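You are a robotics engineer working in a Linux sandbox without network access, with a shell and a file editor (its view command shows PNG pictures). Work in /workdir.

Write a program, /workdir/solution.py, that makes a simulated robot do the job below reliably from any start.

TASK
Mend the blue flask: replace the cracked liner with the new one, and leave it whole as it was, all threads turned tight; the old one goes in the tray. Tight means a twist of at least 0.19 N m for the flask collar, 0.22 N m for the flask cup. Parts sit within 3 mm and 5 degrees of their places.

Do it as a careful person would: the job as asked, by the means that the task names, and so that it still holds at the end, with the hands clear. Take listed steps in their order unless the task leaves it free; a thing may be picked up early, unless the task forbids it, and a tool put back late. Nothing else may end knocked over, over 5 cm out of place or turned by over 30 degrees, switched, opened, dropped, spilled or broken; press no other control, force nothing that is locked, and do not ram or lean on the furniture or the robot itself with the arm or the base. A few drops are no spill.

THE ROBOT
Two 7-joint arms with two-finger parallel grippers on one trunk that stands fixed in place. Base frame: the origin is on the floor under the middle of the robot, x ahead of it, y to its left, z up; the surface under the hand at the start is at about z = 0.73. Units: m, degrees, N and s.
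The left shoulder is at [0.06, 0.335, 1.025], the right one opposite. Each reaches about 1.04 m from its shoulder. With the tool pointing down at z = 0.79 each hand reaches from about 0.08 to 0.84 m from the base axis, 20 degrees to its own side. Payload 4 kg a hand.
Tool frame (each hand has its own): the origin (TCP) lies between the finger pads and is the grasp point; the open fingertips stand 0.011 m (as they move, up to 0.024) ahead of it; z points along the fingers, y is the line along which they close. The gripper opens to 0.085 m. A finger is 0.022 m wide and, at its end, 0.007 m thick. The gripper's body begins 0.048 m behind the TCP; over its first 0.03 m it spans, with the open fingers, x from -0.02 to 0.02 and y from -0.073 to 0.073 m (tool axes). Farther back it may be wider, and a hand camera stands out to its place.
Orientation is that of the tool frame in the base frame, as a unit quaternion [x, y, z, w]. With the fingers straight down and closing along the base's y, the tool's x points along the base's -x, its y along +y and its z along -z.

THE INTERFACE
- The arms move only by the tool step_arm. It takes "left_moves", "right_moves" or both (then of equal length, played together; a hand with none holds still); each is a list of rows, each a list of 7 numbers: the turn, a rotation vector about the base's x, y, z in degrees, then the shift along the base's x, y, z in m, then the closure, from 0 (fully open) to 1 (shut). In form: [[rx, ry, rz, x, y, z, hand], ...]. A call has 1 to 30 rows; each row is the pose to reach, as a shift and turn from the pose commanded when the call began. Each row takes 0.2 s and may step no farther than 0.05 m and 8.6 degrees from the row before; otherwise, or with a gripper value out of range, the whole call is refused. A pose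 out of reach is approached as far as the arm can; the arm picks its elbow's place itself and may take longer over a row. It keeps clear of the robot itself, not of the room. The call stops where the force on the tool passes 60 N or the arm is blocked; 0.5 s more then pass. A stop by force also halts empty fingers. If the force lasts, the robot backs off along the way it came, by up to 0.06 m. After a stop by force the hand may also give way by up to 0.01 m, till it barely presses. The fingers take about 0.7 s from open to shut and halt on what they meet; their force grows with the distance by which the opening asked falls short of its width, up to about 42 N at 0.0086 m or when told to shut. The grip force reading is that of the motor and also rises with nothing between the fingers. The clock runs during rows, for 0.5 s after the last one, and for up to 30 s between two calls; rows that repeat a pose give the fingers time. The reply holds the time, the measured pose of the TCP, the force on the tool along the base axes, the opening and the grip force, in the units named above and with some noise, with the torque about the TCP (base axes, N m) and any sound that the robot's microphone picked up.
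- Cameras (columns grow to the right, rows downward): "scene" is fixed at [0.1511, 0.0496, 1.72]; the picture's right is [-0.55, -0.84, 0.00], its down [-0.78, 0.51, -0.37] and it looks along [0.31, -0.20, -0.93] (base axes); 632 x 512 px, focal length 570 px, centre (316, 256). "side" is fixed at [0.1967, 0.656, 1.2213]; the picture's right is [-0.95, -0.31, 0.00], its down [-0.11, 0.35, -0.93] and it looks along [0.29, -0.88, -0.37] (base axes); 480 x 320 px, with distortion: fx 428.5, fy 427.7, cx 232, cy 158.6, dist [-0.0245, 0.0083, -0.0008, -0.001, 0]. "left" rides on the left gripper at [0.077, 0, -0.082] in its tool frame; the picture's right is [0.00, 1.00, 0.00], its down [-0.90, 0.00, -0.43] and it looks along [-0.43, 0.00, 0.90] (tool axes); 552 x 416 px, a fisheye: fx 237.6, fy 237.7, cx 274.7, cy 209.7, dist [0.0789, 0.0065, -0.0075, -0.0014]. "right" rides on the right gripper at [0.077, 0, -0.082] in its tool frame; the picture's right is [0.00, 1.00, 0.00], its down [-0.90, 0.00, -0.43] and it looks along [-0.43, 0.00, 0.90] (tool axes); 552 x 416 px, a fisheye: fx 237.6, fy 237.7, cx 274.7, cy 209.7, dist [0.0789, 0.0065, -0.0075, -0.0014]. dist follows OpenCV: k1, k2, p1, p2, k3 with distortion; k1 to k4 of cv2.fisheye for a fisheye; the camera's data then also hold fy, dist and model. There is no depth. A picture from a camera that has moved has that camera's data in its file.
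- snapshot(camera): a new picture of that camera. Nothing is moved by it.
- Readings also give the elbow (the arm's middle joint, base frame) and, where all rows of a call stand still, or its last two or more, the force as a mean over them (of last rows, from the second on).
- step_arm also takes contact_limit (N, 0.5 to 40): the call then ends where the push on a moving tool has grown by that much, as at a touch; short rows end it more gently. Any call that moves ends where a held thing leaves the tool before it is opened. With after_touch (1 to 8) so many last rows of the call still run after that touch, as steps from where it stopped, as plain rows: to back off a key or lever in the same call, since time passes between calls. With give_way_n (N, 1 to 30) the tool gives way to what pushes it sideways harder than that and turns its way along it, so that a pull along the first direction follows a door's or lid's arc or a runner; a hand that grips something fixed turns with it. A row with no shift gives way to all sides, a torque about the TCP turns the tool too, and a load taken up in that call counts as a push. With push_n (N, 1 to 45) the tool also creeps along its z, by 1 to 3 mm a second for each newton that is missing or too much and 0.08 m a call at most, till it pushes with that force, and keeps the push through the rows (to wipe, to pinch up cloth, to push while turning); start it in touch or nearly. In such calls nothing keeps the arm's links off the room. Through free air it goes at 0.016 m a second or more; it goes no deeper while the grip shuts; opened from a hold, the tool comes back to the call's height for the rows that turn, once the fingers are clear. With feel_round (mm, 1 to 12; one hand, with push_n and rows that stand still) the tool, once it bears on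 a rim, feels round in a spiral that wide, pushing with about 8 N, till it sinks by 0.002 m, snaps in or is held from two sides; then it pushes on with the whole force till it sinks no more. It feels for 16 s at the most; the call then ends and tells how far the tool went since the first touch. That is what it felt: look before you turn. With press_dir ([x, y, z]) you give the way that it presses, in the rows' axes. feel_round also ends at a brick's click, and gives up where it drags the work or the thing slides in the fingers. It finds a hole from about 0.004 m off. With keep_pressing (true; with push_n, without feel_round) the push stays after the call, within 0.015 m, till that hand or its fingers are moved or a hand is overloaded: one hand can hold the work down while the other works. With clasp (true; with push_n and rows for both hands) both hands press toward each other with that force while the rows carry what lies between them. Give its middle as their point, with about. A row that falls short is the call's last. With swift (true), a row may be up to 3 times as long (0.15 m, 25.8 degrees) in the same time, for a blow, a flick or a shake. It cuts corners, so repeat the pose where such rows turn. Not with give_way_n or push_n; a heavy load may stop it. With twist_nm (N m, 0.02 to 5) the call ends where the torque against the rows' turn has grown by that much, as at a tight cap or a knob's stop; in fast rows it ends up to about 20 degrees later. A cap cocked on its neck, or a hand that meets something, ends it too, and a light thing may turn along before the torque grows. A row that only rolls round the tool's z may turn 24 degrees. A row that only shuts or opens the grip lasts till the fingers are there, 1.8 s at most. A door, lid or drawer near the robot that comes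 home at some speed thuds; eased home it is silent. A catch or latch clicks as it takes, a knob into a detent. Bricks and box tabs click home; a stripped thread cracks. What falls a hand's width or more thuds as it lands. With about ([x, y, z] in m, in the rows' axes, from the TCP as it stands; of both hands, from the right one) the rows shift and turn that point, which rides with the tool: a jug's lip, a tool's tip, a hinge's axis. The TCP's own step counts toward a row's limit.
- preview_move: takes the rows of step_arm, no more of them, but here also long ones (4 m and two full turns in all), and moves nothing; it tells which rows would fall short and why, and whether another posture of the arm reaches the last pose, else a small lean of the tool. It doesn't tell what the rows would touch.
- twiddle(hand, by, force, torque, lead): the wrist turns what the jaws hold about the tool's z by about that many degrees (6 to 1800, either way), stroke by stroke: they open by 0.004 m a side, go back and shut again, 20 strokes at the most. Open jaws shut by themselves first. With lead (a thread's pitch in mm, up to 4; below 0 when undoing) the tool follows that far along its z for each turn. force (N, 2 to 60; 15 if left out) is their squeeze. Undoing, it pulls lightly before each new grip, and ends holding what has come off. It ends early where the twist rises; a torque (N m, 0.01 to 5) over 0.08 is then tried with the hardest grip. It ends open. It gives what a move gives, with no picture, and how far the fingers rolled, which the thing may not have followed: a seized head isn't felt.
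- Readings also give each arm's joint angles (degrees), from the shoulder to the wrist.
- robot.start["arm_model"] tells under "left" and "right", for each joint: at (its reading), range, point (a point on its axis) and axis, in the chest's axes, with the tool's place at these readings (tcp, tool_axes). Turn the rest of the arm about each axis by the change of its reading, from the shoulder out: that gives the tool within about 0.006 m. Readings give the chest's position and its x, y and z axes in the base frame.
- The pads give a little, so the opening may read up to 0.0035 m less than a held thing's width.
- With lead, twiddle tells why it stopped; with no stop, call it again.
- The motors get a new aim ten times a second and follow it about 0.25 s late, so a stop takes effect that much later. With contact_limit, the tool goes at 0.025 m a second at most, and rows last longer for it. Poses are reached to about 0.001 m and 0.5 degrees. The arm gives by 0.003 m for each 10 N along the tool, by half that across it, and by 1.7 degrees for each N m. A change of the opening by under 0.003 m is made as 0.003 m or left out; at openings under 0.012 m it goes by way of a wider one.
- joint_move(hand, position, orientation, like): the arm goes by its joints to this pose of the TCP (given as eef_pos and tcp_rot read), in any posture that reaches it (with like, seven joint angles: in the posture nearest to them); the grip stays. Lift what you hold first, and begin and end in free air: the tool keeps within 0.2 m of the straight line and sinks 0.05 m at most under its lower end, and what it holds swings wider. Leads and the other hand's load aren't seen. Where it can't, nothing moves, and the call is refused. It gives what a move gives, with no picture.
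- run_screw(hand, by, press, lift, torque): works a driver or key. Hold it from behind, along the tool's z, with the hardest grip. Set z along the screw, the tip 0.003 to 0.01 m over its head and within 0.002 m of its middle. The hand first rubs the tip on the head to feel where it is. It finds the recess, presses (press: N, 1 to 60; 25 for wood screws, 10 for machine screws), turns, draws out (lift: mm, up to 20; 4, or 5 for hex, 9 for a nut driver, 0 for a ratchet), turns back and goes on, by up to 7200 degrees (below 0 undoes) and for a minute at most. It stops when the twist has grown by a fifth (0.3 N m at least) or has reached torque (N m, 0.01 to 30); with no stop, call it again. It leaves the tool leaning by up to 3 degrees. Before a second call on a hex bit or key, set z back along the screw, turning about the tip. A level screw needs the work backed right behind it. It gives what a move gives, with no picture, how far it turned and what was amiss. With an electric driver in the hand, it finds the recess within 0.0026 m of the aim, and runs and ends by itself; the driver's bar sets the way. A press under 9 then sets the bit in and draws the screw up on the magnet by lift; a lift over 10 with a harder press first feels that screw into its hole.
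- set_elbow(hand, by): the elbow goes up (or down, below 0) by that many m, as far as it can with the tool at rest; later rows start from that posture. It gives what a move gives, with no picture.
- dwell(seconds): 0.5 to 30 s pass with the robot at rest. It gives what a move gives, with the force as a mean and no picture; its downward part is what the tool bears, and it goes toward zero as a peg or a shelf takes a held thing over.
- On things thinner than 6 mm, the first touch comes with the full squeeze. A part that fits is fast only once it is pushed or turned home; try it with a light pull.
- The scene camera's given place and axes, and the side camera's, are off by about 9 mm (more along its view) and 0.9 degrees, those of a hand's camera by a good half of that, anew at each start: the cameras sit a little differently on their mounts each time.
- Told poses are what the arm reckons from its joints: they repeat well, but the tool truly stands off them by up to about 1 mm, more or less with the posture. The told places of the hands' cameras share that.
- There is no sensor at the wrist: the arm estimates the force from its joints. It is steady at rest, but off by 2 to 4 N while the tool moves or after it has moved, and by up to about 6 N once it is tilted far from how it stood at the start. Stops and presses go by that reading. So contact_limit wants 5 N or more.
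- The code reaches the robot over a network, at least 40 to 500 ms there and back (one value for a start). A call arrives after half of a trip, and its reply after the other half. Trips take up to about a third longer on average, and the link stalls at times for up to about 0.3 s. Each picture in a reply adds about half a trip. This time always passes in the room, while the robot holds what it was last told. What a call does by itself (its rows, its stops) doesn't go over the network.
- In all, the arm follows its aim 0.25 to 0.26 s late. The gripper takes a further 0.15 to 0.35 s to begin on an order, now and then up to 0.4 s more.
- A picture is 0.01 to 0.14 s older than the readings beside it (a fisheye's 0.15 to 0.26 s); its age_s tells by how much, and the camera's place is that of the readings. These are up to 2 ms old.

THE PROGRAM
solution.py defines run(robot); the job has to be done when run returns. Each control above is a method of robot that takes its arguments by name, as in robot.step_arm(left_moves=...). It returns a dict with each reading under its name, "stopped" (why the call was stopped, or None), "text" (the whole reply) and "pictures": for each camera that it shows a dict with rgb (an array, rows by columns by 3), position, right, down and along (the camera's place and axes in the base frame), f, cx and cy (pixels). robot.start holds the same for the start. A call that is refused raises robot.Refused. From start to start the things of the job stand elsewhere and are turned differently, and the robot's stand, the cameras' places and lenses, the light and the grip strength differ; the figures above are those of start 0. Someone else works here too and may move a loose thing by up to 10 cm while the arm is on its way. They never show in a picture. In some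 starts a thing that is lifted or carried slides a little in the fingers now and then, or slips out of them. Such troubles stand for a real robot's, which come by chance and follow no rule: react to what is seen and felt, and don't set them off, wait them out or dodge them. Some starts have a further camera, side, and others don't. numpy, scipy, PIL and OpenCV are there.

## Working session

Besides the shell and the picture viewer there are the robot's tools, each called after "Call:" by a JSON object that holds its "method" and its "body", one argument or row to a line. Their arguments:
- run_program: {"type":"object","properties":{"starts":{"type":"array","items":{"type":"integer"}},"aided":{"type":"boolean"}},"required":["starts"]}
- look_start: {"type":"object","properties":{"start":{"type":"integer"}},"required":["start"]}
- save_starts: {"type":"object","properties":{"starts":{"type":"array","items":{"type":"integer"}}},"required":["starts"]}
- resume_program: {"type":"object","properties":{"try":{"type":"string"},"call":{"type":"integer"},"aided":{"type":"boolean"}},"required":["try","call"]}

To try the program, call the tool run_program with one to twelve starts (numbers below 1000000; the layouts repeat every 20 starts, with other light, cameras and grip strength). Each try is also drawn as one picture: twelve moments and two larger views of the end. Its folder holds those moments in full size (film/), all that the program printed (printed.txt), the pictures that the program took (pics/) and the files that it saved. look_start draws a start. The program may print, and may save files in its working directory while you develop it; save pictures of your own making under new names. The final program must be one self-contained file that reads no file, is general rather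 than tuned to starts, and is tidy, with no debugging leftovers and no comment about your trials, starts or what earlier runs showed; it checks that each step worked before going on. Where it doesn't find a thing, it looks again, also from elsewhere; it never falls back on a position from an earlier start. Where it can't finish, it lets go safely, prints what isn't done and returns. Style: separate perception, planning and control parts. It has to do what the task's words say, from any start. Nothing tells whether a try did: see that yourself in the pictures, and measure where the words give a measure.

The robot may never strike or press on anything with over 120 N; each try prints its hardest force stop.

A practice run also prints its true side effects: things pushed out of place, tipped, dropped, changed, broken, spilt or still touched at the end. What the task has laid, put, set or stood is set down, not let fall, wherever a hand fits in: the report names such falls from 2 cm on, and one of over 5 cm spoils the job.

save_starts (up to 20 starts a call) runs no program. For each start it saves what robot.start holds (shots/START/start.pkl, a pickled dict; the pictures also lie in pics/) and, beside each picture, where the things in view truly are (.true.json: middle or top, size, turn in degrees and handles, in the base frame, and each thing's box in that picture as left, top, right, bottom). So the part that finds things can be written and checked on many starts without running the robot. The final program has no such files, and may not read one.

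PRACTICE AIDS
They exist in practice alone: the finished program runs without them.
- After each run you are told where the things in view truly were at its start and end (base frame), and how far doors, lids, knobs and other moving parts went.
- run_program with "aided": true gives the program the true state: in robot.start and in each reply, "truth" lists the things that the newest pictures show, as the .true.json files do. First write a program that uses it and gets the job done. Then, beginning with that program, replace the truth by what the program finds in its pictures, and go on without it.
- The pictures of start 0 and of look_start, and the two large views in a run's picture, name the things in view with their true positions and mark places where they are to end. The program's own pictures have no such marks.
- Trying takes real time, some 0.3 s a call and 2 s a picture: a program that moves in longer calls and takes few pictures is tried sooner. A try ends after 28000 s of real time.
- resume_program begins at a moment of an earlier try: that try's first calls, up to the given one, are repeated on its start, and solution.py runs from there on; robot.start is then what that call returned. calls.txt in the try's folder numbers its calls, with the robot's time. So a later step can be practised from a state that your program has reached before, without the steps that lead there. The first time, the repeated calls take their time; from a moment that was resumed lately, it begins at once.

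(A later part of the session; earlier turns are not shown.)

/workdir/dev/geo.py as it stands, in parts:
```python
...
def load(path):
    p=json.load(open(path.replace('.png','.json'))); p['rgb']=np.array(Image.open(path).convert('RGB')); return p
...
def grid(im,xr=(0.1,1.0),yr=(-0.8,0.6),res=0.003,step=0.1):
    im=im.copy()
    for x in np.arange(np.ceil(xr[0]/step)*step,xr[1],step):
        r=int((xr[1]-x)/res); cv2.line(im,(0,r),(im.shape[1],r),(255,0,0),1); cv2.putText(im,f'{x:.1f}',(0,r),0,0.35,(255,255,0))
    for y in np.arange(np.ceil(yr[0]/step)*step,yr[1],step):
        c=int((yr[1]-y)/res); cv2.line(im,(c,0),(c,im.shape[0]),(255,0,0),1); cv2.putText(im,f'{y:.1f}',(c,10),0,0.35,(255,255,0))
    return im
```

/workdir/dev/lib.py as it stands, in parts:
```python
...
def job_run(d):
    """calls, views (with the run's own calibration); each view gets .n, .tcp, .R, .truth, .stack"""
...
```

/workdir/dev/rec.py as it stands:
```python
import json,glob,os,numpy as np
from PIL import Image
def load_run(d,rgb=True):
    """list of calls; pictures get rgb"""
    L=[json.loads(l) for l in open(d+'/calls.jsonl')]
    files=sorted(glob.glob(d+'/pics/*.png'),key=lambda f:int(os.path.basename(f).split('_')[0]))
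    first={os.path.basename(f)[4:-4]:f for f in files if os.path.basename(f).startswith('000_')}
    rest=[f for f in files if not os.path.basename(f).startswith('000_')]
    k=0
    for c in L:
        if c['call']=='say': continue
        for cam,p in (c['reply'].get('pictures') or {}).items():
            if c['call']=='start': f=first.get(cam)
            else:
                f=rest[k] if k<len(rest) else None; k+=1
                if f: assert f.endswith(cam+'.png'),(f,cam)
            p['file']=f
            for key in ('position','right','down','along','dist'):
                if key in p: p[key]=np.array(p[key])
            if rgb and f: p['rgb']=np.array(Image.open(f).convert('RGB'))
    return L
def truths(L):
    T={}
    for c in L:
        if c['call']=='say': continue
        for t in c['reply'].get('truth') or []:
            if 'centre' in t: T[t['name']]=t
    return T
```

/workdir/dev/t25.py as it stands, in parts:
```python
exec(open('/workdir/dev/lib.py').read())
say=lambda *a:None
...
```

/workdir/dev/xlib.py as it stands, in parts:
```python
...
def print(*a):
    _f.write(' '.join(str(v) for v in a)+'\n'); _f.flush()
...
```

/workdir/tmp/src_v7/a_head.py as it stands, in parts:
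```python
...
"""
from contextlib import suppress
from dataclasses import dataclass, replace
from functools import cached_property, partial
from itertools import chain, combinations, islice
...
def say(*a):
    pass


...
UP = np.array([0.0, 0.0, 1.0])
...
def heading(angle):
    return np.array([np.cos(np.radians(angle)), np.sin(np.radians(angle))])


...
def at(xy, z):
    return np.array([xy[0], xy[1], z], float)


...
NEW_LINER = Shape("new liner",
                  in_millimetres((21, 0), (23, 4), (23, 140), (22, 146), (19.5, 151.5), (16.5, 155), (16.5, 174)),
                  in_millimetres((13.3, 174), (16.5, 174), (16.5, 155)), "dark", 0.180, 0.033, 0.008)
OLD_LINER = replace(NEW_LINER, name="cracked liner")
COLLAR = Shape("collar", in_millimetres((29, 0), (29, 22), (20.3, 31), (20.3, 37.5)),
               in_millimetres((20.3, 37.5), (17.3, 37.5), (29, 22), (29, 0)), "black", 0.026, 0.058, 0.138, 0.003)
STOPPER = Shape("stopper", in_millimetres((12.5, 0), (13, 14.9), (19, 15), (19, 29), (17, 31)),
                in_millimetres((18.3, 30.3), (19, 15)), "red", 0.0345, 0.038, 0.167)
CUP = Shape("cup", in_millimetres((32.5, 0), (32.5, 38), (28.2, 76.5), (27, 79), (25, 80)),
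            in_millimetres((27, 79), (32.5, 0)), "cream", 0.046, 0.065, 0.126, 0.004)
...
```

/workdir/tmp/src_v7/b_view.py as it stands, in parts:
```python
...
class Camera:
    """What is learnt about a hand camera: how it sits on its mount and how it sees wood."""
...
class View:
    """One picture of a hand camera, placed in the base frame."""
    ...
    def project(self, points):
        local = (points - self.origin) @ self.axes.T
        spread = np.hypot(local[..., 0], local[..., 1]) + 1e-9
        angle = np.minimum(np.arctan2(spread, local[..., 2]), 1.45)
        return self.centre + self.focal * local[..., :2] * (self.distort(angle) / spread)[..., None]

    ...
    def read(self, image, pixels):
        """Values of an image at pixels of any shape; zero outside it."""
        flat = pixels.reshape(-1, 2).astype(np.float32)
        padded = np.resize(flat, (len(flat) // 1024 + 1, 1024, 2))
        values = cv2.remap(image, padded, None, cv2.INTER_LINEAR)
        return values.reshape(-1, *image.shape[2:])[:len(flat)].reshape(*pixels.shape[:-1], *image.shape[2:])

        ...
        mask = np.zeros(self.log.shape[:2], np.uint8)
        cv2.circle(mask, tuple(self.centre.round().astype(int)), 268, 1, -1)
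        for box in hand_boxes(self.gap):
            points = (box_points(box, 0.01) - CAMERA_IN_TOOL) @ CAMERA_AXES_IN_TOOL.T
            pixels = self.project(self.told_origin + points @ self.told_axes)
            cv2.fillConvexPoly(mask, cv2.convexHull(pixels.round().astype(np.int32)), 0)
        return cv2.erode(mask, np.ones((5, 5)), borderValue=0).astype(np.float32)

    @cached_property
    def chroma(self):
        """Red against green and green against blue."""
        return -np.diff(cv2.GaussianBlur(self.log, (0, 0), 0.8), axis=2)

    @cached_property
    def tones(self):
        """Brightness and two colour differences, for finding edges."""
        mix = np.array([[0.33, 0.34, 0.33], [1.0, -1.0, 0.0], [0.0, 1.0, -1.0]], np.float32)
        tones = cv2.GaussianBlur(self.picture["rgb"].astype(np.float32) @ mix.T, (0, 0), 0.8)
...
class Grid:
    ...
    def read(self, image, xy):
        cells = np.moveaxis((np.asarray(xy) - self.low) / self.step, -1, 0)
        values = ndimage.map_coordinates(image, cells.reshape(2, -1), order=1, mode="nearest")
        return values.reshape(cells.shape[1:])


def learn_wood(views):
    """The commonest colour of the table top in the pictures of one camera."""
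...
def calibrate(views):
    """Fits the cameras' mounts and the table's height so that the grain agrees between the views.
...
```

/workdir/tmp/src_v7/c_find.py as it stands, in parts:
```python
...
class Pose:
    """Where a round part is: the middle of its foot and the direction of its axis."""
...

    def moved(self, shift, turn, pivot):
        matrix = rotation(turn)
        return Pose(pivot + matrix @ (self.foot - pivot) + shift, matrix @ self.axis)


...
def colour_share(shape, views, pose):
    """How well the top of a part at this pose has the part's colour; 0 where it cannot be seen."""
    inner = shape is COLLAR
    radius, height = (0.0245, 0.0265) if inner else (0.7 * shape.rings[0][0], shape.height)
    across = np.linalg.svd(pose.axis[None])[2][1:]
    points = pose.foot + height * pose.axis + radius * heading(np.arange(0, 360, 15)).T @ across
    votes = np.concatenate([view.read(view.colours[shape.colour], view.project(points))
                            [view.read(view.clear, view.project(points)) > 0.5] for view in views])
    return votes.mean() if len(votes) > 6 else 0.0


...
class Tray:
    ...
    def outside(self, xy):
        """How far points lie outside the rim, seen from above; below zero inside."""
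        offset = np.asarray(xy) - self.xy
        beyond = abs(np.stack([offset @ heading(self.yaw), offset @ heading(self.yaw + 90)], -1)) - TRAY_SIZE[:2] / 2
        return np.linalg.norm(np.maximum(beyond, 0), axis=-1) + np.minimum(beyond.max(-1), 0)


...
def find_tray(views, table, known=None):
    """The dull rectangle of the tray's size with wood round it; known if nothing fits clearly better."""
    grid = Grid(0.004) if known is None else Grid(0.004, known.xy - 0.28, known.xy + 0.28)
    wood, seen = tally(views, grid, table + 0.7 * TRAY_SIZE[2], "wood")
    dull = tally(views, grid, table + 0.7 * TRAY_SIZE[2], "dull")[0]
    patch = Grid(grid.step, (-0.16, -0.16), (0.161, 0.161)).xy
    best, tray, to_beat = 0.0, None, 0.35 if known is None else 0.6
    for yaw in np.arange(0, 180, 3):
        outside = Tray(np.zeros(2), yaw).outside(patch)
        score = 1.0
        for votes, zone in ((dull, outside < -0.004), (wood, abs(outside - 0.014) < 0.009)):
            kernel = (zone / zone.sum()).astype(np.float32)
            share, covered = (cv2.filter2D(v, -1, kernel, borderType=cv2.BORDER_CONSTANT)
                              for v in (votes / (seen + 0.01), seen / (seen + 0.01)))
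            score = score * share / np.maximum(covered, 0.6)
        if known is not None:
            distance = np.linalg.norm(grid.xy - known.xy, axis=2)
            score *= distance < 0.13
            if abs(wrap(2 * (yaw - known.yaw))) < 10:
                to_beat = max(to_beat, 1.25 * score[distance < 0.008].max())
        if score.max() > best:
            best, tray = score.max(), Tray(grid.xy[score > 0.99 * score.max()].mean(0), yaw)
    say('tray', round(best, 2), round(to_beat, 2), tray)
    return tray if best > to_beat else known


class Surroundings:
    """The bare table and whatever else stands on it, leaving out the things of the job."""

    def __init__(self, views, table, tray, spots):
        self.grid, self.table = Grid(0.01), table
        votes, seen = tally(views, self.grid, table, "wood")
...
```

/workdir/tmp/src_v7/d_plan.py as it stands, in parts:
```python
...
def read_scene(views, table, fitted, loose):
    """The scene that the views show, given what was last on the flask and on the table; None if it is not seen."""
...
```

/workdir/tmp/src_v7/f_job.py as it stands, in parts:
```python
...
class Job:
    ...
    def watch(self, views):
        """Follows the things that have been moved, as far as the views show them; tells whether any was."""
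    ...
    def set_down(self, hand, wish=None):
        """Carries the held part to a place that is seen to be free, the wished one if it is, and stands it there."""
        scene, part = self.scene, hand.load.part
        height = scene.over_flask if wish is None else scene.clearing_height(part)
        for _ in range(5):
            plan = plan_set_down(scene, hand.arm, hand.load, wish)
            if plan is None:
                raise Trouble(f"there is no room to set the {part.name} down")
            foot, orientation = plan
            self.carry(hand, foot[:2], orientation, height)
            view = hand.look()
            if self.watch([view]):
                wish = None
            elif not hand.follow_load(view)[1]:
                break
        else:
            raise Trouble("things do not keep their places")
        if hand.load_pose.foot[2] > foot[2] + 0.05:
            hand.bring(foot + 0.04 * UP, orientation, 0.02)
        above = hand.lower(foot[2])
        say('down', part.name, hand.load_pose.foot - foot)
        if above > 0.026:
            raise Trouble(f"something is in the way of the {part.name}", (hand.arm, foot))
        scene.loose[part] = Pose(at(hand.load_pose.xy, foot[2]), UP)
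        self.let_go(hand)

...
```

```bash
cd /workdir && cp tmp/final_v2.py solution.py; python dev/show.py 040_start1007 125 175 t | cut -c1-220; cat dev/lib.py
```

```text
128 |    T | collar (0.495, 0.02, 0.894) t0 y108
129 270s note collar 0
130 |    T | collar (0.494, 0.019, 0.905) t0 y108
130 272s pull collar 0.011 [-0.8  2.1 -1.1]
131 |    T | collar (0.495, 0.019, 0.956) t0 y108
133 |    T | collar (0.6, -0.2, 0.955) t0 y-22
134 279s tray 0.76 0.66 Tray(xy=array([ 0.4757, -0.2291]), yaw=np.int64(72))
134 279s find cup [((0.15), [0.5014, -0.0757]), ((0.22), [0.4364, -0.0399])]
134 279s find stopper []
136 |    T | collar (0.6, -0.2, 0.952) t1 y-20
137 |    T | collar (0.36, -0.161, 0.952) t1 y86
138 287s tray 0.76 0.6 Tray(xy=array([ 0.4144, -0.1918]), yaw=np.int64(177))
138 287s find new liner [((0.15), [0.4374, -0.0186]), ((0.15), [0.4418, -0.0094]), ((0.12), [0.4091, 0.0135])]
140 |    T | collar (0.6, -0.201, 0.952) t1 y-20
141 293s tray 0.76 0.62 Tray(xy=array([ 0.4684, -0.2378]), yaw=np.int64(51))
141 293s find cup [((0.14), [0.5008, -0.0778]), ((0.22), [0.4355, -0.0408])]
141 293s find stopper []
143 |    T | collar (0.56, -0.1, 0.952) t1 y6
144 297s tray 0.71 0.6 Tray(xy=array([ 0.4124, -0.1778]), yaw=np.int64(6))
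144 297s find new liner [((0.28), [0.3627, 0.0808]), ((0.14), [0.4181, 0.0206]), ((0.13), [0.4184, 0.0878])]
144 297s find stopper [((0.17), [0.2961, -0.0395]), ((0.08), [0.3034, -0.0197])]
146 |    T | collar (0.6, -0.201, 0.952) t1 y-20
147 300s tray 0.76 0.63 Tray(xy=array([ 0.4684, -0.2358]), yaw=np.int64(51))
147 300s find new liner [((0.35), [0.3633, 0.0797])]
147 300s find cup [((0.16), [0.5017, -0.0781]), ((0.21), [0.4364, -0.0418])]
147 300s find stopper []
147 300s TROUBLE things do not keep their places
149 |    T | collar (0.56, -0.1, 0.952) t1 y6
150 304s tray 0.71 0.6 Tray(xy=array([ 0.4144, -0.1798]), yaw=np.int64(9))
150 304s find new liner [((0.28), [0.3613, 0.0812]), ((0.14), [0.4169, 0.0208]), ((0.14), [0.4175, 0.0881])]
150 304s find stopper [((0.18), [0.2972, -0.0404]), ((0.05), [0.3028, -0.0208])]
152 |    T | collar (0.599, -0.201, 0.953) t1 y-20
153 308s tray 0.75 0.64 Tray(xy=array([ 0.4677, -0.2371]), yaw=np.int64(51))
153 308s find cup [((0.16), [0.502, -0.078])]
153 308s find stopper []
155 |    T | collar (0.56, -0.1, 0.951) t0 y6
156 312s tray 0.73 0.6 Tray(xy=array([ 0.4137, -0.1771]), yaw=np.int64(6))
156 312s find new liner [((0.28), [0.3617, 0.0815]), ((0.13), [0.4159, 0.0217]), ((0.13), [0.415, 0.0906])]
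156 312s find stopper [((0.0), [0.2954, -0.0392])]
158 |    T | collar (0.6, -0.2, 0.95) t0 y-19
159 316s tray 0.75 0.63 Tray(xy=array([ 0.4767, -0.2331]), yaw=np.int64(69))
159 316s find cup [((0.13), [0.4948, -0.0798])]
159 316s find stopper []
161 |    T | collar (0.379, -0.161, 0.951) t0 y-80
162 321s tray 0.84 0.6 Tray(xy=array([ 0.418 , -0.1905]), yaw=np.int64(0))
162 321s find new liner [((0.13), [0.4759, 0.1077]), ((0.14), [0.4673, 0.0818]), ((0.12), [0.4819, 0.1218])]
162 321s find cup [((0.06), [0.3056, -0.0878]), ((0.07), [0.3623, -0.1833]), ((0.1), [0.4091, -0.0763])]
162 321s TROUBLE things do not keep their places
164 |    T | collar (0.6, -0.2, 0.951) t0 y-20
165 326s tray 0.76 0.68 Tray(xy=array([ 0.4772, -0.2329]), yaw=np.int64(75))
165 326s find cup [((0.14), [0.5029, -0.0799]), ((0.21), [0.4355, -0.039])]
165 326s find stopper []
167 |    T | collar (0.36, -0.161, 0.95) t0 y-4
168 330s tray 0.86 0.6 Tray(xy=array([ 0.418 , -0.1905]), yaw=np.int64(0))
168 330s find new liner [((0.08), [0.2924, 0.0507]), ((0.12), [0.3154, -0.0146]), ((0.08), [0.309, 0.0348])]
170 |    T | collar (0.599, -0.2, 0.951) t0 y-20
171 335s tray 0.75 0.68 Tray(xy=array([ 0.4803, -0.2333]), yaw=np.int64(75))
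171 335s find cup [((0.16), [0.5018, -0.0783]), ((0.22), [0.4352, -0.0396])]
171 335s find stopper []
173 |    T | collar (0.38, -0.16, 0.95) t0 y-80
174 340s tray 0.84 0.6 Tray(xy=array([ 0.4143, -0.1893]), yaw=np.int64(0))
174 340s find new liner [((0.14), [0.475, 0.1074]), ((0.13), [0.4667, 0.0815]), ((0.13), [0.4806, 0.1211])]
174 340s find cup [((0.06), [0.3072, -0.0847]), ((0.1), [0.4088, -0.0736]), ((0.07), [0.3598, -0.183])]
import sys,glob,time; sys.path.insert(0,'/workdir/dev')
from rec import *
for _f in sorted(glob.glob('/workdir/src/*.py')): exec(compile(open(_f).read(),_f,'exec'))
say=print
np.set_printoptions(suppress=True,precision=2,linewidth=220)
def views_of(L,cams=None):
    cams=cams or {'left':Camera(),'right':Camera()}; V=[]; gap={}
    for c in L:
        if c['call']=='say': continue
        for h in cams:
            gap[h]=c['reply'].get(h+'_finger_gap',gap.get(h))
            p=(c['reply'].get('pictures') or {}).get(h)
            if p and 'rgb' in p:
                v=View(p,cams[h],gap[h]); v.hand=h; v.call=c; V.append(v)
    return V,cams
def save(im,name='a.png'): Image.fromarray(np.clip(im,0,255).astype(np.uint8)).save('/workdir/tmp/'+name)
def tile(ims,cols):
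    ims=list(ims)+[ims[0]*0]*(-len(ims)%cols)
    return np.vstack([np.hstack(ims[i:i+cols]) for i in range(0,len(ims),cols)])
import pickle
def survey(d):
    L=load_run(d); cal=pickle.load(open('/workdir/tmp/cal.pkl','rb'))[d]; C={h:Camera() for h in cal}
    for h in C: C[h].mount,C[h].wood=cal[h]
    return L,views_of(L,C)[0],truths(L)
def draw(v,shape,pose,im=None,col=(255,0,0)):
    im=v.picture['rgb'].copy() if im is None else im
    P,_=contour(shape,pose,v.origin); u=v.project(P); ok=v.read(v.clear,u)>0.5
    for a in u[ok].round().astype(int): im[a[1],a[0]]=col
    return im
import re
def job_run(d):
    """calls, views (with the run's own calibration); each view gets .n, .tcp, .R, .truth, .stack"""
    d=glob.glob('/workdir/runs/*'+d+'*')[-1] if not d.startswith('/') else d
    L=load_run(d); C={h:Camera() for h in('left','right')}; table=0.73
    for c in L:
        if c['call']=='say' and c['text'].startswith('cal '):
            x=np.array([float(v) for v in re.findall(r'-?\d+\.\d*(?:e-?\d+)?',c['text'])]); table=x[0]
            C['left'].mount,C['left'].wood,C['right'].mount,C['right'].wood=x[1:7],x[7:9],x[9:15],x[15:17]
    V=[]; R={}
    for c in L:
        if c['call']=='say': continue
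        R.update(c['reply'])
        for h in C:
            p=(c['reply'].get('pictures') or {}).get(h)
            if p and 'rgb' in p:
                v=View(p,C[h],R[h+'_finger_gap']); v.hand=h; v.n=c['n']; v.stack=c['stack']; v.table=table
                v.tcp=np.array(R[h+'_eef_pos']); v.R=Rotation.from_quat(R[h+'_tcp_rot']).as_matrix(); v.readings=dict(R)
                v.truth={t['name'].replace('flask ',''):t for t in c['reply'].get('truth') or [] if 'centre' in t}; V.append(v)
    return L,V
_P=PARTS; PARTS_={p.name:p for p in(CUP,COLLAR,STOPPER,NEW_LINER,OLD_LINER,CASING)}
def true_foot(v,name):
    t=v.truth.get(name); return None if t is None else np.array(t['centre'])-UP*{'collar':0.0185,'stopper':0.0155}.get(name,PARTS_[name].height/2)
def gam(im,g=0.7): return np.ascontiguousarray((255*(im/255.)**g).astype(np.uint8))
```

```bash
cd /workdir && python dev/show.py 040_start1000 0 400 t | grep -v -E "tight|screw|find|tray" | cut -c1-200 | head -90
```

```text
18 24s calib 1783 0.29013467356720996 [0.7896 0.9081 1.2117 0.504  0.5956 1.3812]
18 24s cal 0.7295425670972213 [ 0.1449  0.5246 -0.5062  0.0047 -0.0032 -0.002 ] [0.152  0.5535] [-0.2394  0.0933 -0.1387 -0.0019  0.0012 -0.0065] [0.1336 0.5003]
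18 24s scene ['cracked liner', 'collar', 'stopper', 'cup'] [ 0.5929 -0.0494] {'new liner': array([0.4694, 0.1289])}
18 24s plan 0.012 13 0.4279191768565212
18 24s hold Hold(azimuth=-95, spot=array([ 0.5929, -0.0494]), lift=0.0) []
24 47s side [-0.0016 -0.0022  0.    ] 0.54
26 49s side [0.     0.0016 0.    ] 0.49
28 |    T | casing (0.591, -0.05, 0.805) t0 y-63 | cup (0.591, -0.05, 0.896) t0 y-63
29 54s note casing 0
36 65s slide casing 0.0 0.0 1.0
36 65s flask ['cracked liner', 'collar', 'stopper', 'cup'] [ 0.5918 -0.0511] [ 0.591  -0.0496] 0.44 0.42
37 65s height cup [-0.0015  0.0018  0.0011] 0.54
41 |    T | cup (0.592, -0.051, 0.899) t0 y146
46 |    T | cup (0.592, -0.051, 0.901) t0 y-4
51 |    T | cup (0.592, -0.05, 0.903) t0 y-154
52 109s note cup 0
53 |    T | cup (0.592, -0.05, 0.915) t0 y-134
53 110s pull cup 0.0118 [ 0.1  1.  -0.5]
54 |    T | cup (0.592, -0.049, 0.955) t0 y151
55 |    T | cup (0.591, -0.05, 0.993) t0 y151
57 |    T | cup (0.46, -0.099, 0.993) t1 y133
58 |    T | stopper (0.591, -0.051, 0.912) t0 y-63 | collar (0.591, -0.05, 0.887) t0 y-63
58 118s slide cup 0.0 0.0 1.0
59 |    T | cup (0.46, -0.1, 0.81) t0 y133
60 |    T | cup (0.46, -0.099, 0.77) t0 y133
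60 124s down cup [ 0.0004 -0.0002 -0.0004]
69 |    T | cracked liner (0.591, -0.051, 0.825) t0 y-62
69 137s slide casing 11.5 -0.5 0.91
69 137s flask ['cracked liner', 'collar', 'stopper'] [ 0.5921 -0.0511] [ 0.5918 -0.0511] 0.43 0.44
74 144s note stopper 0
75 |    T | stopper (0.591, -0.05, 0.925) t0 y-63
75 146s pull stopper 0.0123 [-1.4  1.4 -0.1]
76 |    T | stopper (0.591, -0.051, 0.952) t0 y-63
78 |    T | stopper (0.487, -0.01, 0.953) t0 y90
79 |    T | stopper (0.461, 0.0, 0.953) t0 y128
80 155s slide stopper 3.0 -8.5 0.97
81 |    T | stopper (0.46, 0.0, 0.785) t0 y128
82 |    T | stopper (0.46, 0.0, 0.746) t0 y128
82 161s down stopper [-0.0006  0.0002  0.    ]
91 173s slide casing 11.5 -0.5 0.93
91 173s flask ['cracked liner', 'collar'] [ 0.5919 -0.0511] [ 0.5923 -0.0515] 0.4 0.45
92 173s height collar [-0.0022  0.0009  0.0003] 0.42
97 |    T | collar (0.592, -0.051, 0.889) t0 y146
107 |    T | collar (0.592, -0.051, 0.892) t0 y-153
112 |    T | collar (0.592, -0.051, 0.894) t0 y57
113 231s note collar 0
114 |    T | collar (0.593, -0.052, 0.906) t0 y57
114 232s pull collar 0.0125 [1.2 0.1 0.1]
115 |    T | collar (0.593, -0.052, 0.955) t0 y57
116 |    T | collar (0.554, -0.143, 0.956) t0 y-100
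117 |    T | collar (0.54, -0.179, 0.956) t0 y-163
118 240s slide collar 0.0 0.0 1.0
119 |    T | collar (0.539, -0.179, 0.788) t0 y-163
120 |    T | collar (0.54, -0.179, 0.749) t0 y-163
120 247s down collar [ 0.0001 -0.0001 -0.0001]
131 266s slide casing 0.5 -0.5 0.93
131 266s flask ['cracked liner'] [ 0.5921 -0.0513] [ 0.5914 -0.0509] 0.41 0.43
136 274s note cracked liner 0
137 |    T | cracked liner (0.591, -0.05, 0.837) t0 y-62
137 276s pull cracked liner 0.0123 [ 0.   0.  -1.5]
138 |    T | cracked liner (0.591, -0.05, 0.992) t0 y-62
139 |    T | cracked liner (0.517, -0.291, 0.992) t0 y5
140 281s slide cracked liner 0.0 -0.5 0.99
141 |    T | cracked liner (0.517, -0.292, 0.861) t0 y6
142 |    T | cracked liner (0.517, -0.292, 0.821) t0 y6
142 287s down cracked liner [ 0.0007 -0.0002 -0.0001]
151 301s slide casing 0.5 -0.5 0.92
151 301s flask [] [ 0.5918 -0.0511] [ 0.5921 -0.0515] 0.46 0.5
153 306s locate new liner False (array([ 0.0009, -0.0009]), (0.35))
155 307s locate new liner True (array([-0.0003,  0.    ]), (0.35))
159 312s note new liner 0
160 |    T | new liner (0.47, 0.128, 0.992) t0 y-103
161 |    T | new liner (0.592, -0.05, 0.992) t0 y-123
162 318s slide new liner 0.0 0.5 0.98
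163 318s slide casing 0.5 -0.5 0.93
164 |    T | new liner (0.592, -0.05, 0.913) t0 y-123
165 |    T | new liner (0.591, -0.05, 0.833) t0 y-123
166 |    T | new liner (0.592, -0.05, 0.825) t0 y-123
166 329s seat new liner -0.0001 [0.001 0.001]
174 341s slide casing 0.5 -0.5 0.94
174 341s flask ['new liner'] [ 0.5927 -0.0513] [ 0.5919 -0.0513] 0.37 0.41
179 350s locate collar False (array([-0.0006,  0.0009]), (0.45))
181 353s locate collar True (array([ 0.0009, -0.0006]), (0.41))
185 359s note collar 0
186 |    T | collar (0.541, -0.179, 0.955) t0 y-164
187 |    T | collar (0.591, -0.05, 0.956) t0 y-139
188 364s slide collar 0.0 0.0 1.0
189 364s slide casing 0.5 -0.5 0.95
190 |    T | collar (0.591, -0.051, 0.893) t0 y-139
190 368s seat collar -0.0 [-0.0006  0.    ]
```

```bash
cd /workdir && cat dev/rec.py; echo ----; cat dev/jumps.py; echo ----; python dev/jumps.py 2>&1 | tail -40 | cut -c1-200; ls runs/039_start1000/pics | grep png | head -75 | tr '\n' ' '; cat runs/039_start1000/pics/005_left.json
```

```text
import json,glob,os,numpy as np
from PIL import Image
def load_run(d,rgb=True):
    """list of calls; pictures get rgb"""
    L=[json.loads(l) for l in open(d+'/calls.jsonl')]
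    files=sorted(glob.glob(d+'/pics/*.png'),key=lambda f:int(os.path.basename(f).split('_')[0]))
    first={os.path.basename(f)[4:-4]:f for f in files if os.path.basename(f).startswith('000_')}
    rest=[f for f in files if not os.path.basename(f).startswith('000_')]
    k=0
    for c in L:
        if c['call']=='say': continue
        for cam,p in (c['reply'].get('pictures') or {}).items():
            if c['call']=='start': f=first.get(cam)
            else:
                f=rest[k] if k<len(rest) else None; k+=1
                if f: assert f.endswith(cam+'.png'),(f,cam)
            p['file']=f
            for key in ('position','right','down','along','dist'):
                if key in p: p[key]=np.array(p[key])
            if rgb and f: p['rgb']=np.array(Image.open(f).convert('RGB'))
    return L
def truths(L):
    T={}
    for c in L:
        if c['call']=='say': continue
        for t in c['reply'].get('truth') or []:
            if 'centre' in t: T[t['name']]=t
    return T
----
# jumps.py runs...: things that moved while no hand gripped them, and slides of held things
import sys,json,glob,re,numpy as np
from scipy.spatial.transform import Rotation
np.set_printoptions(precision=3,suppress=True,linewidth=200)
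for d in sorted(sum([glob.glob('/workdir/runs/*'+a+'*') for a in sys.argv[1:]],[])):
    try: f=open(d+'/calls.jsonl')
    except: continue
    last={}; near={}; R={}; out=[]; rel={}; ey=0; clo={'left':0,'right':0}
    for l in f:
        c=json.loads(l)
        if c['call']=='say': continue
        R.update(c['reply']); ey=min(ey,R['right_elbow'][1])
        for h in clo:
            if h+'_moves' in c['args']: clo[h]=c['args'][h+'_moves'][-1][6]
        holder=lambda o:[h for h in clo if clo[h]==1 and np.linalg.norm(np.array(R[h+'_eef_pos'])[:2]-o[:2])<0.045 and R[h+'_eef_pos'][2]-o[2]<0.125]
        for n,o in last.items():
            if holder(o): near[n]=True
        for x in c['reply'].get('truth') or []:
            if 'centre' not in x or x['name']=='leaflet': continue
            n=x['name']; v=np.array(x['centre']); 
            if n in last and np.linalg.norm(v-last[n])>0.004 and not near.get(n):
                out.append(f"  {c['n']} {'/'.join(c['stack'][1:4])} JUMP {n} {last[n]} -> {v} tilt {x.get('tilt')}")
            if x.get('tilt',0)>3 and re.search('flask|liner',n): out.append(f"  {c['n']} TILT {n} {x['tilt']}")
            last[n]=v; hs=holder(v); near[n]=bool(hs)
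            if hs and 'carry' in c['stack'] and 'casing' not in n:
                h=hs[-1]; r=Rotation.from_quat(R[h+'_tcp_rot']).as_matrix().T@(v-R[h+'_eef_pos'])
                if np.hypot(*r[:2])<0.02 and not (h=='left' and abs(R['left_tcp_rot'][3])>0.2):
                    if n in rel and rel[n][1]>c['n']-8 and np.linalg.norm(r-rel[n][0])>0.003 and near.get(n): out.append(f"  {c['n']} {'/'.join(c['stack'][1:4])} SLIDE {n} {r-rel[n][0]}")
                    rel[n]=(r,c['n'])
        s=c['reply'].get('sound') or c['reply'].get('sounds')
        if s: out.append(f"  {c['n']} {'/'.join(c['stack'][1:4])} SOUND {s}")
        st=c['reply'].get('stopped')
        if st and not re.search('changed by as much|twist|torque|it sank',st): out.append(f"  {c['n']} STOP {st[:150]}")
    print(d.split('/')[-1],'elbow y',ey); print(*out[:12],sep='\n',end='\n' if out else '')
----
000_left.png 000_right.png 000_scene.png 000_side.png 005_left.png 006_right.png 009_left.png 010_right.png 012_left.png 013_right.png 016_left.png 017_right.png 019_left.png 020_right.png 026_right.png 027_left.png 030_left.png 032_left.png 036_left.png 040_right.png 044_right.png 045_left.png 046_left.png 067_right.png 074_right.png 083_right.png 086_right.png 087_left.png 093_right.png 099_right.png 109_right.png 112_right.png 113_left.png 114_left.png 140_right.png 146_right.png 157_right.png 160_right.png 161_left.png 167_right.png 171_right.png 179_right.png 182_right.png 183_left.png 187_right.png 189_right.png 193_right.png 196_right.png 197_left.png 205_right.png 209_right.png 210_left.png 214_right.png 216_right.png 220_right.png 224_right.png 225_left.png 228_left.png 281_left.png 283_right.png 286_right.png 287_left.png 291_right.png 293_right.png 296_right.png 308_left.png 309_right.png 311_left.png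 312_right.png 314_left.png 315_right.png 317_left.png 318_right.png 320_left.png 321_right.png {"position": [0.418, 0.1647, 1.1825], "right": [-0.9732, -0.2044, -0.1047], "down": [-0.2149, 0.9715, 0.1004], "along": [0.0812, 0.1202, -0.9894], "f": 237.6, "cx": 274.7, "cy": 209.7, "fy": 237.7, "dist": [0.0789, 0.0065, -0.0075, -0.0014], "model": "fisheye", "age_s": 0.248}
```

```bash
cd /workdir && python dev/jumps.py _start 2>&1 | grep -E "JUMP" | grep -v -E "mailer|box" | cut -c1-170 | awk '{$1="";print}' | sort | uniq | head -70; python - <<'E'
import cv2,numpy as np
d='/workdir/runs/039_start1000/pics/'
fs=('220_right','283_right','286_right','291_right','293_right','296_right')
ims=[cv2.putText(cv2.resize(cv2.imread(d+f+'.png'),None,fx=.75,fy=.75,interpolation=cv2.INTER_AREA),f,(4,20),0,.6,(0,255,0),2) for f in fs]
cv2.imwrite('/workdir/tmp/m.png',np.vstack([np.hstack(ims[:3]),np.hstack(ims[3:])]))
E
```

```text
 put_on/_pick/pick_up JUMP flask collar [ 0.6 -0.26 0.748] -> [ 0.591 -0.331 0.748] tilt 0
 put_on/_pick/pick_up JUMP flask stopper [0.32 0.041 0.745] -> [0.276 0.131 0.745] tilt 0
 put_on/pick_up/close_on JUMP flask collar [0.56 0.06 0.748] -> [0.537 0.011 0.748] tilt 0
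 put_on/pick_up/locate JUMP flask collar [ 0.46 -0.219 0.748] -> [ 0.471 -0.309 0.748] tilt 0
 put_on/pick_up/locate JUMP flask collar [ 0.541 -0.18 0.748] -> [ 0.602 -0.168 0.748] tilt 0
 put_on/pick_up/locate JUMP flask collar [0.401 0.079 0.748] -> [0.49 0.111 0.748] tilt 0
 put_on/pick_up/locate JUMP flask collar [0.49 0.111 0.748] -> [0.494 0.113 0.748] tilt 0
 put_on/pick_up/locate JUMP flask collar [0.52 0.04 0.748] -> [0.482 0.117 0.748] tilt 0
 put_on/pick_up/locate JUMP flask stopper [ 0.281 -0.02 0.745] -> [ 0.229 -0.053 0.745] tilt 0
 put_on/pick_up/locate JUMP flask stopper [ 0.321 -0.041 0.745] -> [0.348 0.048 0.745] tilt 0
 put_on/pick_up/locate JUMP flask stopper [ 0.341 -0.119 0.745] -> [ 0.294 -0.2 0.745] tilt 0
 put_on/pick_up/locate JUMP flask stopper [ 0.561 -0.2 0.745] -> [ 0.59 -0.273 0.745] tilt 0
 put_on/pick_up/locate JUMP flask stopper [0.381 0.14 0.745] -> [0.346 0.084 0.745] tilt 0
 take_hold/set_down/carry JUMP new liner [0.469 0.036 0.756] -> [0.464 0.041 0.752] tilt 91
 take_off/set_down/bring JUMP new liner [0.36 0.141 0.817] -> [0.362 0.153 0.819] tilt 8
 take_off/set_down/carry JUMP flask cup [ 0.267 -0.053 0.763] -> [ 0.185 -0.013 0.761] tilt 91
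```

View /workdir/tmp/m.png

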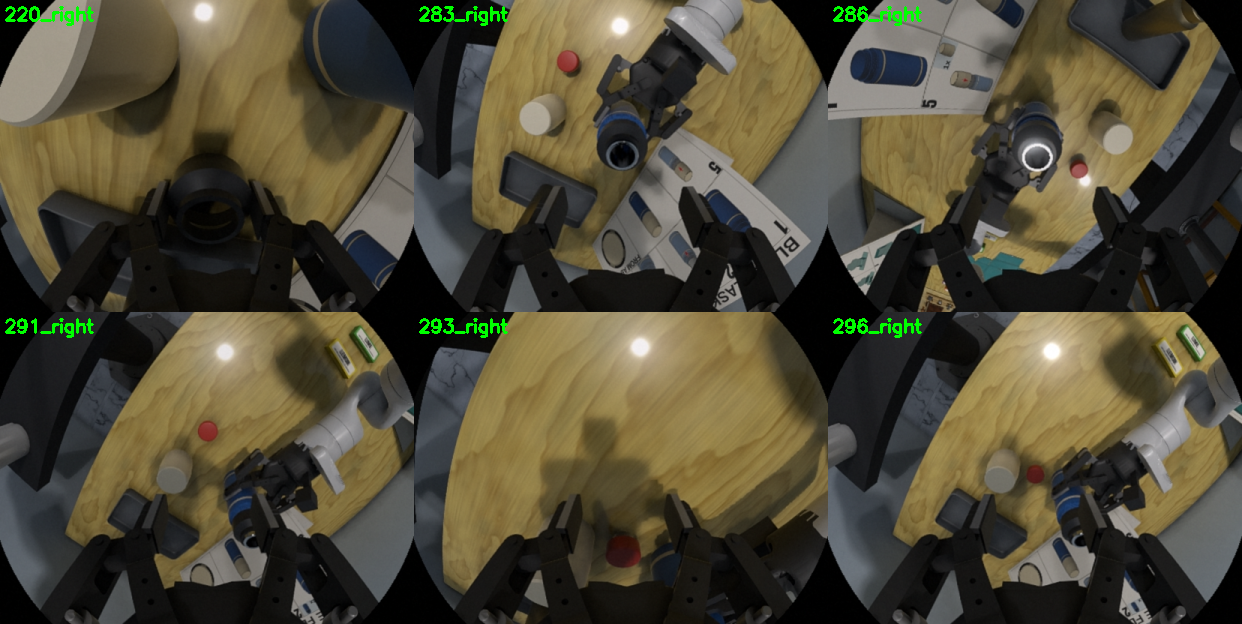

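```bash
cd /workdir && cat > dev/t40.py <<'E'
# all logged "tray" decisions that accepted a move
import glob,json,re,os
for d in sorted(glob.glob('/workdir/runs/0[23]*')+glob.glob('/workdir/runs/04*')):
    if not os.path.exists(d+'/calls.jsonl'): continue
    out=[];first=True;stack=None
    for l in open(d+'/calls.jsonl'):
        c=json.loads(l)
        if c['call']!='say': stack=c['stack']; continue
        t=c['text']
        if t.startswith('tray '):
            a,b=map(float,t.split()[1:3])
            if a>b and 'tour' not in stack: out.append((c['n'],'/'.join(stack[1:4]),t[:80]))
        if t.startswith('MOVED'): out.append((c['n'],'/'.join(stack[1:4]),t[:80]))
    if out: print(d.split('/')[-1],len(out),*out[:3],sep='\n   ')
E
python dev/t40.py | cut -c1-160 | head -70; ls runs | cut -d_ -f1 | uniq -c | tr '\n' ' '; nproc
```

```text
021_start162
   6
   (176, 'take_off/set_down/look', 'tray 0.74 0.72 Tray(xy=array([ 0.468, -0.19 ]), yaw=np.int64(174))')
   (191, 'take_off/measure_flask/check_hold', 'tray 0.83 0.73 Tray(xy=array([ 0.416, -0.192]), yaw=np.int64(0))')
   (206, 'take_off/set_down/look', 'tray 0.61 0.6 Tray(xy=array([ 0.358, -0.19 ]), yaw=np.int64(90))')
022_start190
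   2
   (1426, 'take_off/set_down/look', 'tray 0.62 0.6 Tray(xy=array([ 0.3867, -0.1107]), yaw=np.int64(120))')
   (1440, 'put_on/measure_flask/check_hold', 'tray 0.78 0.6 Tray(xy=array([ 0.4693, -0.1373]), yaw=np.int64(63))')
026_start226
   1
   (78, 'take_off/set_down/look', 'MOVED new liner [ 0.5418 -0.0584] [ 0.5512 -0.0537]')
040_start1007
   60
   (134, 'take_off/set_down/look', 'tray 0.76 0.66 Tray(xy=array([ 0.4757, -0.2291]), yaw=np.int64(72))')
   (138, 'take_off/set_down/look', 'tray 0.76 0.6 Tray(xy=array([ 0.4144, -0.1918]), yaw=np.int64(177))')
   (141, 'take_off/set_down/look', 'tray 0.76 0.62 Tray(xy=array([ 0.4684, -0.2378]), yaw=np.int64(51))')
      1 002       1 003       1 004       1 005       1 006       1 007       1 008       1 009       8 010       1 011      10 012      11 013       4 014       1 015      12 016       2 017      12 018      12 019       2 020       6 021      12 022       4 023       1 024       1 025      12 026       8 027       6 028       1 029       1 030       1 031       1 032       1 033      12 034      12 035       2 036       4 037      12 038      12 039       2 040 2
```

```bash
cd /workdir && python - <<'E'
import re
def sub(f,a,b):
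    s=open(f).read(); assert s.count(a)==1,(f,a,s.count(a)); open(f,'w').write(s.replace(a,b))
sub('src/a_head.py','from contextlib import suppress\n','from contextlib import suppress\nfrom copy import copy\n')
sub('src/b_view.py','''    @cached_property
    def chroma(self):''','''    def past(self, shape, pose):
        """This view less the pixels that a held part covers."""
        circle = pose.circle()
        points = np.vstack([pose.foot + height * pose.axis + (radius + 0.002) * circle
                            for radius, height in shape.outline])
        view, outline = copy(self), cv2.convexHull(self.project(points).round().astype(np.int32))
        view.clear = cv2.fillConvexPoly(self.clear.copy(), outline, 0)
        return view

    @cached_property
    def chroma(self):''')
sub('src/c_find.py','''    def moved(self, shift, turn, pivot):''','''    def circle(self):
        """Unit vectors all round the axis."""
        return heading(np.arange(0, 360, 15)).T @ np.linalg.svd(self.axis[None])[2][1:]

    def moved(self, shift, turn, pivot):''')
sub('src/c_find.py','''    across = np.linalg.svd(pose.axis[None])[2][1:]
    points = pose.foot + height * pose.axis + radius * heading(np.arange(0, 360, 15)).T @ across
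''','''    points = pose.foot + height * pose.axis + radius * pose.circle()
''')
sub('src/c_find.py','''    say('tray', round(best, 2), round(to_beat, 2), tray)
    return tray if best > to_beat else known
''','''    say('tray', round(best, 2), round(to_beat, 2), tray)
    if best <= to_beat:
        return known
    if known is None:
        return tray
    left_bare = (known.outside(grid.xy) < -0.004) & (tray.outside(grid.xy) > 0) & (wood > 0.25 + 0.25 * seen)
    say('bare', left_bare.sum() * grid.step ** 2)
    return tray if left_bare.sum() * grid.step ** 2 > 0.001 else known
''')
sub('src/c_find.py','''    """The dull rectangle of the tray's size with wood round it; known if nothing fits clearly better."""''',
'''    """The dull rectangle of the tray's size with wood round it.

    A known tray is given up only if another place fits clearly better and wood shows where it stood.
    """''')
sub('src/f_job.py','''            if self.watch([view]):
                wish = None''','''            if self.watch([view.past(part, hand.load_pose)]):
                wish = None''')
E
cat > dev/t41.py <<'E'
# tray tracking in the set-down views: false moves, and finding a tray that was believed elsewhere
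exec(open('/workdir/dev/lib.py').read())
log=[]; say=lambda *a: log.append(a)
rng=np.random.default_rng(0); N=np.zeros(6,int)
for d in sys.argv[1:]:
    try: L,V=job_run(d)
    except Exception as e: print(d,'skip',e); continue
    tr=None; part=None; notes={}
    for c in L:
        if c['call']=='say':
            if c['text'].startswith('tray ') and tr is None:
                x=[float(v) for v in re.findall(r'-?\d+\.?\d*',c['text'].replace('int64',''))]; tr=Tray(np.array(x[2:4]),x[4])
            if c['text'].startswith('note '): notes[c['n']]=c['text'][5:-2]
    k=0
    for v in V:
        if v.stack[-3:-1]!=['set_down','look'] and 'set_down' not in v.stack: continue
        k+=1
        if k>9: break
        name=[n for i,n in notes.items() if i<=v.n and n!='casing'][-1]; P=PARTS_[name]
        pose=Pose(v.tcp-P.grip_height*UP,UP)
        w=v.past(P,pose); del log[:]
        t=find_tray([w],v.table,tr); N[0]+=1
        if len(log)>1: N[1]+=1; print(d,v.n,name,log,'MOVED' if t is not tr else 'kept')
        N[2]+= t is not tr
        vis=v.read(w.clear,v.project(at(tr.xy,v.table))[None]).mean()
        if vis>0.5 and np.linalg.norm(v.tcp[:2]-tr.xy)<0.2:
            off=Tray(tr.xy+rng.uniform(0.04,0.1)*heading(rng.uniform(0,360)),tr.yaw); t=find_tray([w],v.table,off)
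            N[3]+=1; N[4]+= np.linalg.norm(t.xy-tr.xy)<0.02; N[5]+= t is not off and np.linalg.norm(t.xy-tr.xy)>=0.02
print('views, past first test, false moves | moved cases, found, found wrongly',N)
E
(python dev/t41.py 040_start1007 021_start162 022_start190 $(ls runs | grep ^034) > tmp/a.txt 2>&1 &  python dev/t41.py $(ls runs | grep -E '^035|^026') > tmp/b.txt 2>&1; wait); cut -c1-220 tmp/a.txt tmp/b.txt | tail -30
```

```text
040_start1007 75 cup [('tray', np.float32(0.72), np.float32(0.64), Tray(xy=array([ 0.44, -0.17]), yaw=np.int64(156))), ('bare', np.float64(0.0))] kept
Traceback (most recent call last):
  File "/workdir/dev/t41.py", line 19, in <module>
    name=[n for i,n in notes.items() if i<=v.n and n!='casing'][-1]; P=PARTS_[name]
                                                                       ~~~~~~^^^^^^
KeyError: 'new liner [ 0.0004 -0.0003  0.0021] [-0.0186  0.0046 -0.9998] 0.'
026_start224 106 stopper [('tray', np.float32(0.63), 0.6, Tray(xy=array([ 0.51, -0.06]), yaw=np.int64(123))), ('bare', np.float64(0.0))] kept
035_start312 skip [Errno 2] No such file or directory: '/workdir/runs/035_start312/calls.jsonl'
035_start313 skip [Errno 2] No such file or directory: '/workdir/runs/035_start313/calls.jsonl'
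035_start314 skip [Errno 2] No such file or directory: '/workdir/runs/035_start314/calls.jsonl'
035_start315 skip [Errno 2] No such file or directory: '/workdir/runs/035_start315/calls.jsonl'
035_start316 skip [Errno 2] No such file or directory: '/workdir/runs/035_start316/calls.jsonl'
035_start317 skip [Errno 2] No such file or directory: '/workdir/runs/035_start317/calls.jsonl'
035_start318 skip [Errno 2] No such file or directory: '/workdir/runs/035_start318/calls.jsonl'
035_start319 skip [Errno 2] No such file or directory: '/workdir/runs/035_start319/calls.jsonl'
035_start4021 skip [Errno 2] No such file or directory: '/workdir/runs/035_start4021/calls.jsonl'
035_start51704 skip [Errno 2] No such file or directory: '/workdir/runs/035_start51704/calls.jsonl'
035_start77712 skip [Errno 2] No such file or directory: '/workdir/runs/035_start77712/calls.jsonl'
035_start903417 skip [Errno 2] No such file or directory: '/workdir/runs/035_start903417/calls.jsonl'
views, past first test, false moves | moved cases, found, found wrongly [58  1  0 32 32  0]
```

```bash
cd /workdir && sed -i "s/notes\[c\['n'\]\]=c\['text'\]\[5:-2\]/notes[c['n']]=[k for k in PARTS_ if c['text'][5:].startswith(k)][0]/" dev/t41.py && (python dev/t41.py 040_start1007 040_start1000 021_start162 022_start190 $(ls runs | grep -E '^027|^028') > tmp/a.txt 2>&1 &  python dev/t41.py $(ls runs | grep -E '^022|^023|^036|^037') > tmp/b.txt 2>&1; wait); grep -v skip tmp/a.txt tmp/b.txt | cut -c1-200 | tail -30
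```

```text
tmp/a.txt:040_start1007 75 cup [('tray', np.float32(0.72), np.float32(0.64), Tray(xy=array([ 0.44, -0.17]), yaw=np.int64(156))), ('bare', np.float64(0.0))] kept
tmp/a.txt:021_start162 206 stopper [('tray', np.float32(0.61), 0.6, Tray(xy=array([ 0.36, -0.19]), yaw=np.int64(90))), ('bare', np.float64(0.0))] kept
tmp/a.txt:021_start162 209 stopper [('tray', np.float32(0.62), 0.6, Tray(xy=array([ 0.36, -0.19]), yaw=np.int64(90))), ('bare', np.float64(0.0))] kept
tmp/a.txt:028_start232 56 cup [('tray', np.float32(0.61), 0.6, Tray(xy=array([ 0.47, -0.15]), yaw=np.int64(96))), ('bare', np.float64(0.0))] kept
tmp/a.txt:028_start236 350 stopper [('tray', np.float32(0.74), np.float32(0.73), Tray(xy=array([ 0.4 , -0.23]), yaw=np.int64(177))), ('bare', np.float64(0.0))] kept
tmp/a.txt:028_start245 65 cup [('tray', np.float32(0.73), np.float32(0.66), Tray(xy=array([ 0.46, -0.16]), yaw=np.int64(126))), ('bare', np.float64(0.0))] kept
tmp/a.txt:028_start247 74 cup [('tray', np.float32(0.75), np.float32(0.66), Tray(xy=array([ 0.44, -0.17]), yaw=np.int64(159))), ('bare', np.float64(0.0))] kept
tmp/a.txt:views, past first test, false moves | moved cases, found, found wrongly [109   7   0  44  41   0]bash: 10889 Killed                     python dev/t41.py $(ls runs | grep -E '^022|^023|^036|^037') > tmp/b.txt 2>&1
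```

```bash
cd /workdir && cat > dev/scenes.py <<'E'
# scenes.py: the surveyed scene of each given run, from its first tour's pictures
exec(open('/workdir/dev/lib.py').read())
say=lambda *a: None
def pic(f):
    p=json.load(open(f[:-3]+'json')); p['rgb']=np.array(Image.open(f).convert('RGB')); return p
if __name__=='__main__':
  for r in sys.argv[1:]:
    fs=sorted(glob.glob(f'/workdir/runs/{r}/pics/*.png')); fs=[f for f in fs if '/000_' not in f][:10]
    C={'left':Camera(),'right':Camera()}; V=[View(pic(f),C[f[:-4].split('_')[-1]],0.085) for f in fs]
    for c in C.values(): c.wood=learn_wood([v for v in V if v.camera is c])
    table,n=calibrate(V); s=read_scene(V,table,[OLD_LINER,COLLAR,STOPPER,CUP],{})
    S=s.surroundings
    pickle.dump(dict(table=table,tray=(s.tray.xy,s.tray.yaw),flask=s.flask.foot,liner=s.loose[NEW_LINER].foot,bare=S.bare_reach,dist=S.distances.astype(np.float32)),open(f'/workdir/tmp/scenes/{int(r.split("start")[1])%20:02d}.pkl','wb'))
    print(r,n,s.flask.xy,s.loose[NEW_LINER].xy,s.tray)
E
mkdir -p tmp/scenes; export OMP_NUM_THREADS=1 OPENBLAS_NUM_THREADS=1; (python dev/scenes.py $(ls runs | grep -E '^039_start100[0-7]$') 038_start1008 038_start1009 > tmp/a.txt 2>&1 & python dev/scenes.py $(ls runs | grep -E '^038_start101') > tmp/b.txt 2>&1; wait); cat tmp/a.txt tmp/b.txt | cut -c1-150
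```

```text
039_start1000 1676 [ 0.59 -0.05] [0.47 0.13] Tray(xy=array([ 0.52, -0.29]), yaw=np.int64(0))
039_start1001 1549 [0.31 0.14] [0.43 0.12] Tray(xy=array([ 0.47, -0.04]), yaw=np.int64(174))
039_start1002 1381 [0.51 0.1 ] [0.46 0.2 ] Tray(xy=array([ 0.41, -0.19]), yaw=np.int64(0))
039_start1003 1698 [ 0.47 -0.08] [ 0.59 -0.08] Tray(xy=array([ 0.47, -0.29]), yaw=np.int64(0))
039_start1004 1651 [0.6  0.17] [0.7  0.27] Tray(xy=array([ 0.48, -0.04]), yaw=np.int64(102))
039_start1005 1019 [0.45 0.13] [0.33 0.1 ] Tray(xy=array([ 0.42, -0.19]), yaw=np.int64(0))
039_start1006 1818 [0.44 0.03] [0.57 0.22] Tray(xy=array([ 0.57, -0.24]), yaw=np.int64(0))
039_start1007 1257 [0.49 0.02] [0.4  0.17] Tray(xy=array([ 0.42, -0.19]), yaw=np.int64(0))
038_start1008 1839 [0.36 0.01] [0.42 0.19] Tray(xy=array([ 0.42, -0.19]), yaw=np.int64(0))
038_start1009 1607 [0.42 0.1 ] [0.55 0.12] Tray(xy=array([ 0.52, -0.19]), yaw=np.int64(0))
038_start1010 2016 [0.38 0.06] [0.48 0.16] Tray(xy=array([ 0.47, -0.14]), yaw=np.int64(63))
038_start1011 1402 [0.62 0.05] [0.5  0.08] Tray(xy=array([ 0.52, -0.19]), yaw=np.int64(0))
038_start1012 1454 [0.38 0.17] [ 0.36 -0.02] Tray(xy=array([ 0.41, -0.19]), yaw=np.int64(0))
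038_start1013 1420 [0.54 0.07] [0.44 0.06] Tray(xy=array([ 0.48, -0.08]), yaw=np.int64(0))
038_start1014 1751 [0.51 0.16] [0.53 0.25] Tray(xy=array([0.33, 0.04]), yaw=np.int64(108))
038_start1015 1666 [ 0.37 -0.03] [0.54 0.2 ] Tray(xy=array([ 0.42, -0.19]), yaw=np.int64(0))
038_start1016 1608 [ 0.35 -0.03] [0.46 0.01] Tray(xy=array([ 0.42, -0.24]), yaw=np.int64(0))
038_start1017 1450 [0.59 0.09] [0.48 0.12] Tray(xy=array([ 0.52, -0.19]), yaw=np.int64(0))
038_start1018 1694 [0.59 0.08] [0.44 0.01] Tray(xy=array([ 0.52, -0.19]), yaw=np.int64(0))
038_start1019 1190 [ 0.48 -0.04] [0.47 0.12] Tray(xy=array([ 0.41, -0.19]), yaw=np.int64(0))
```

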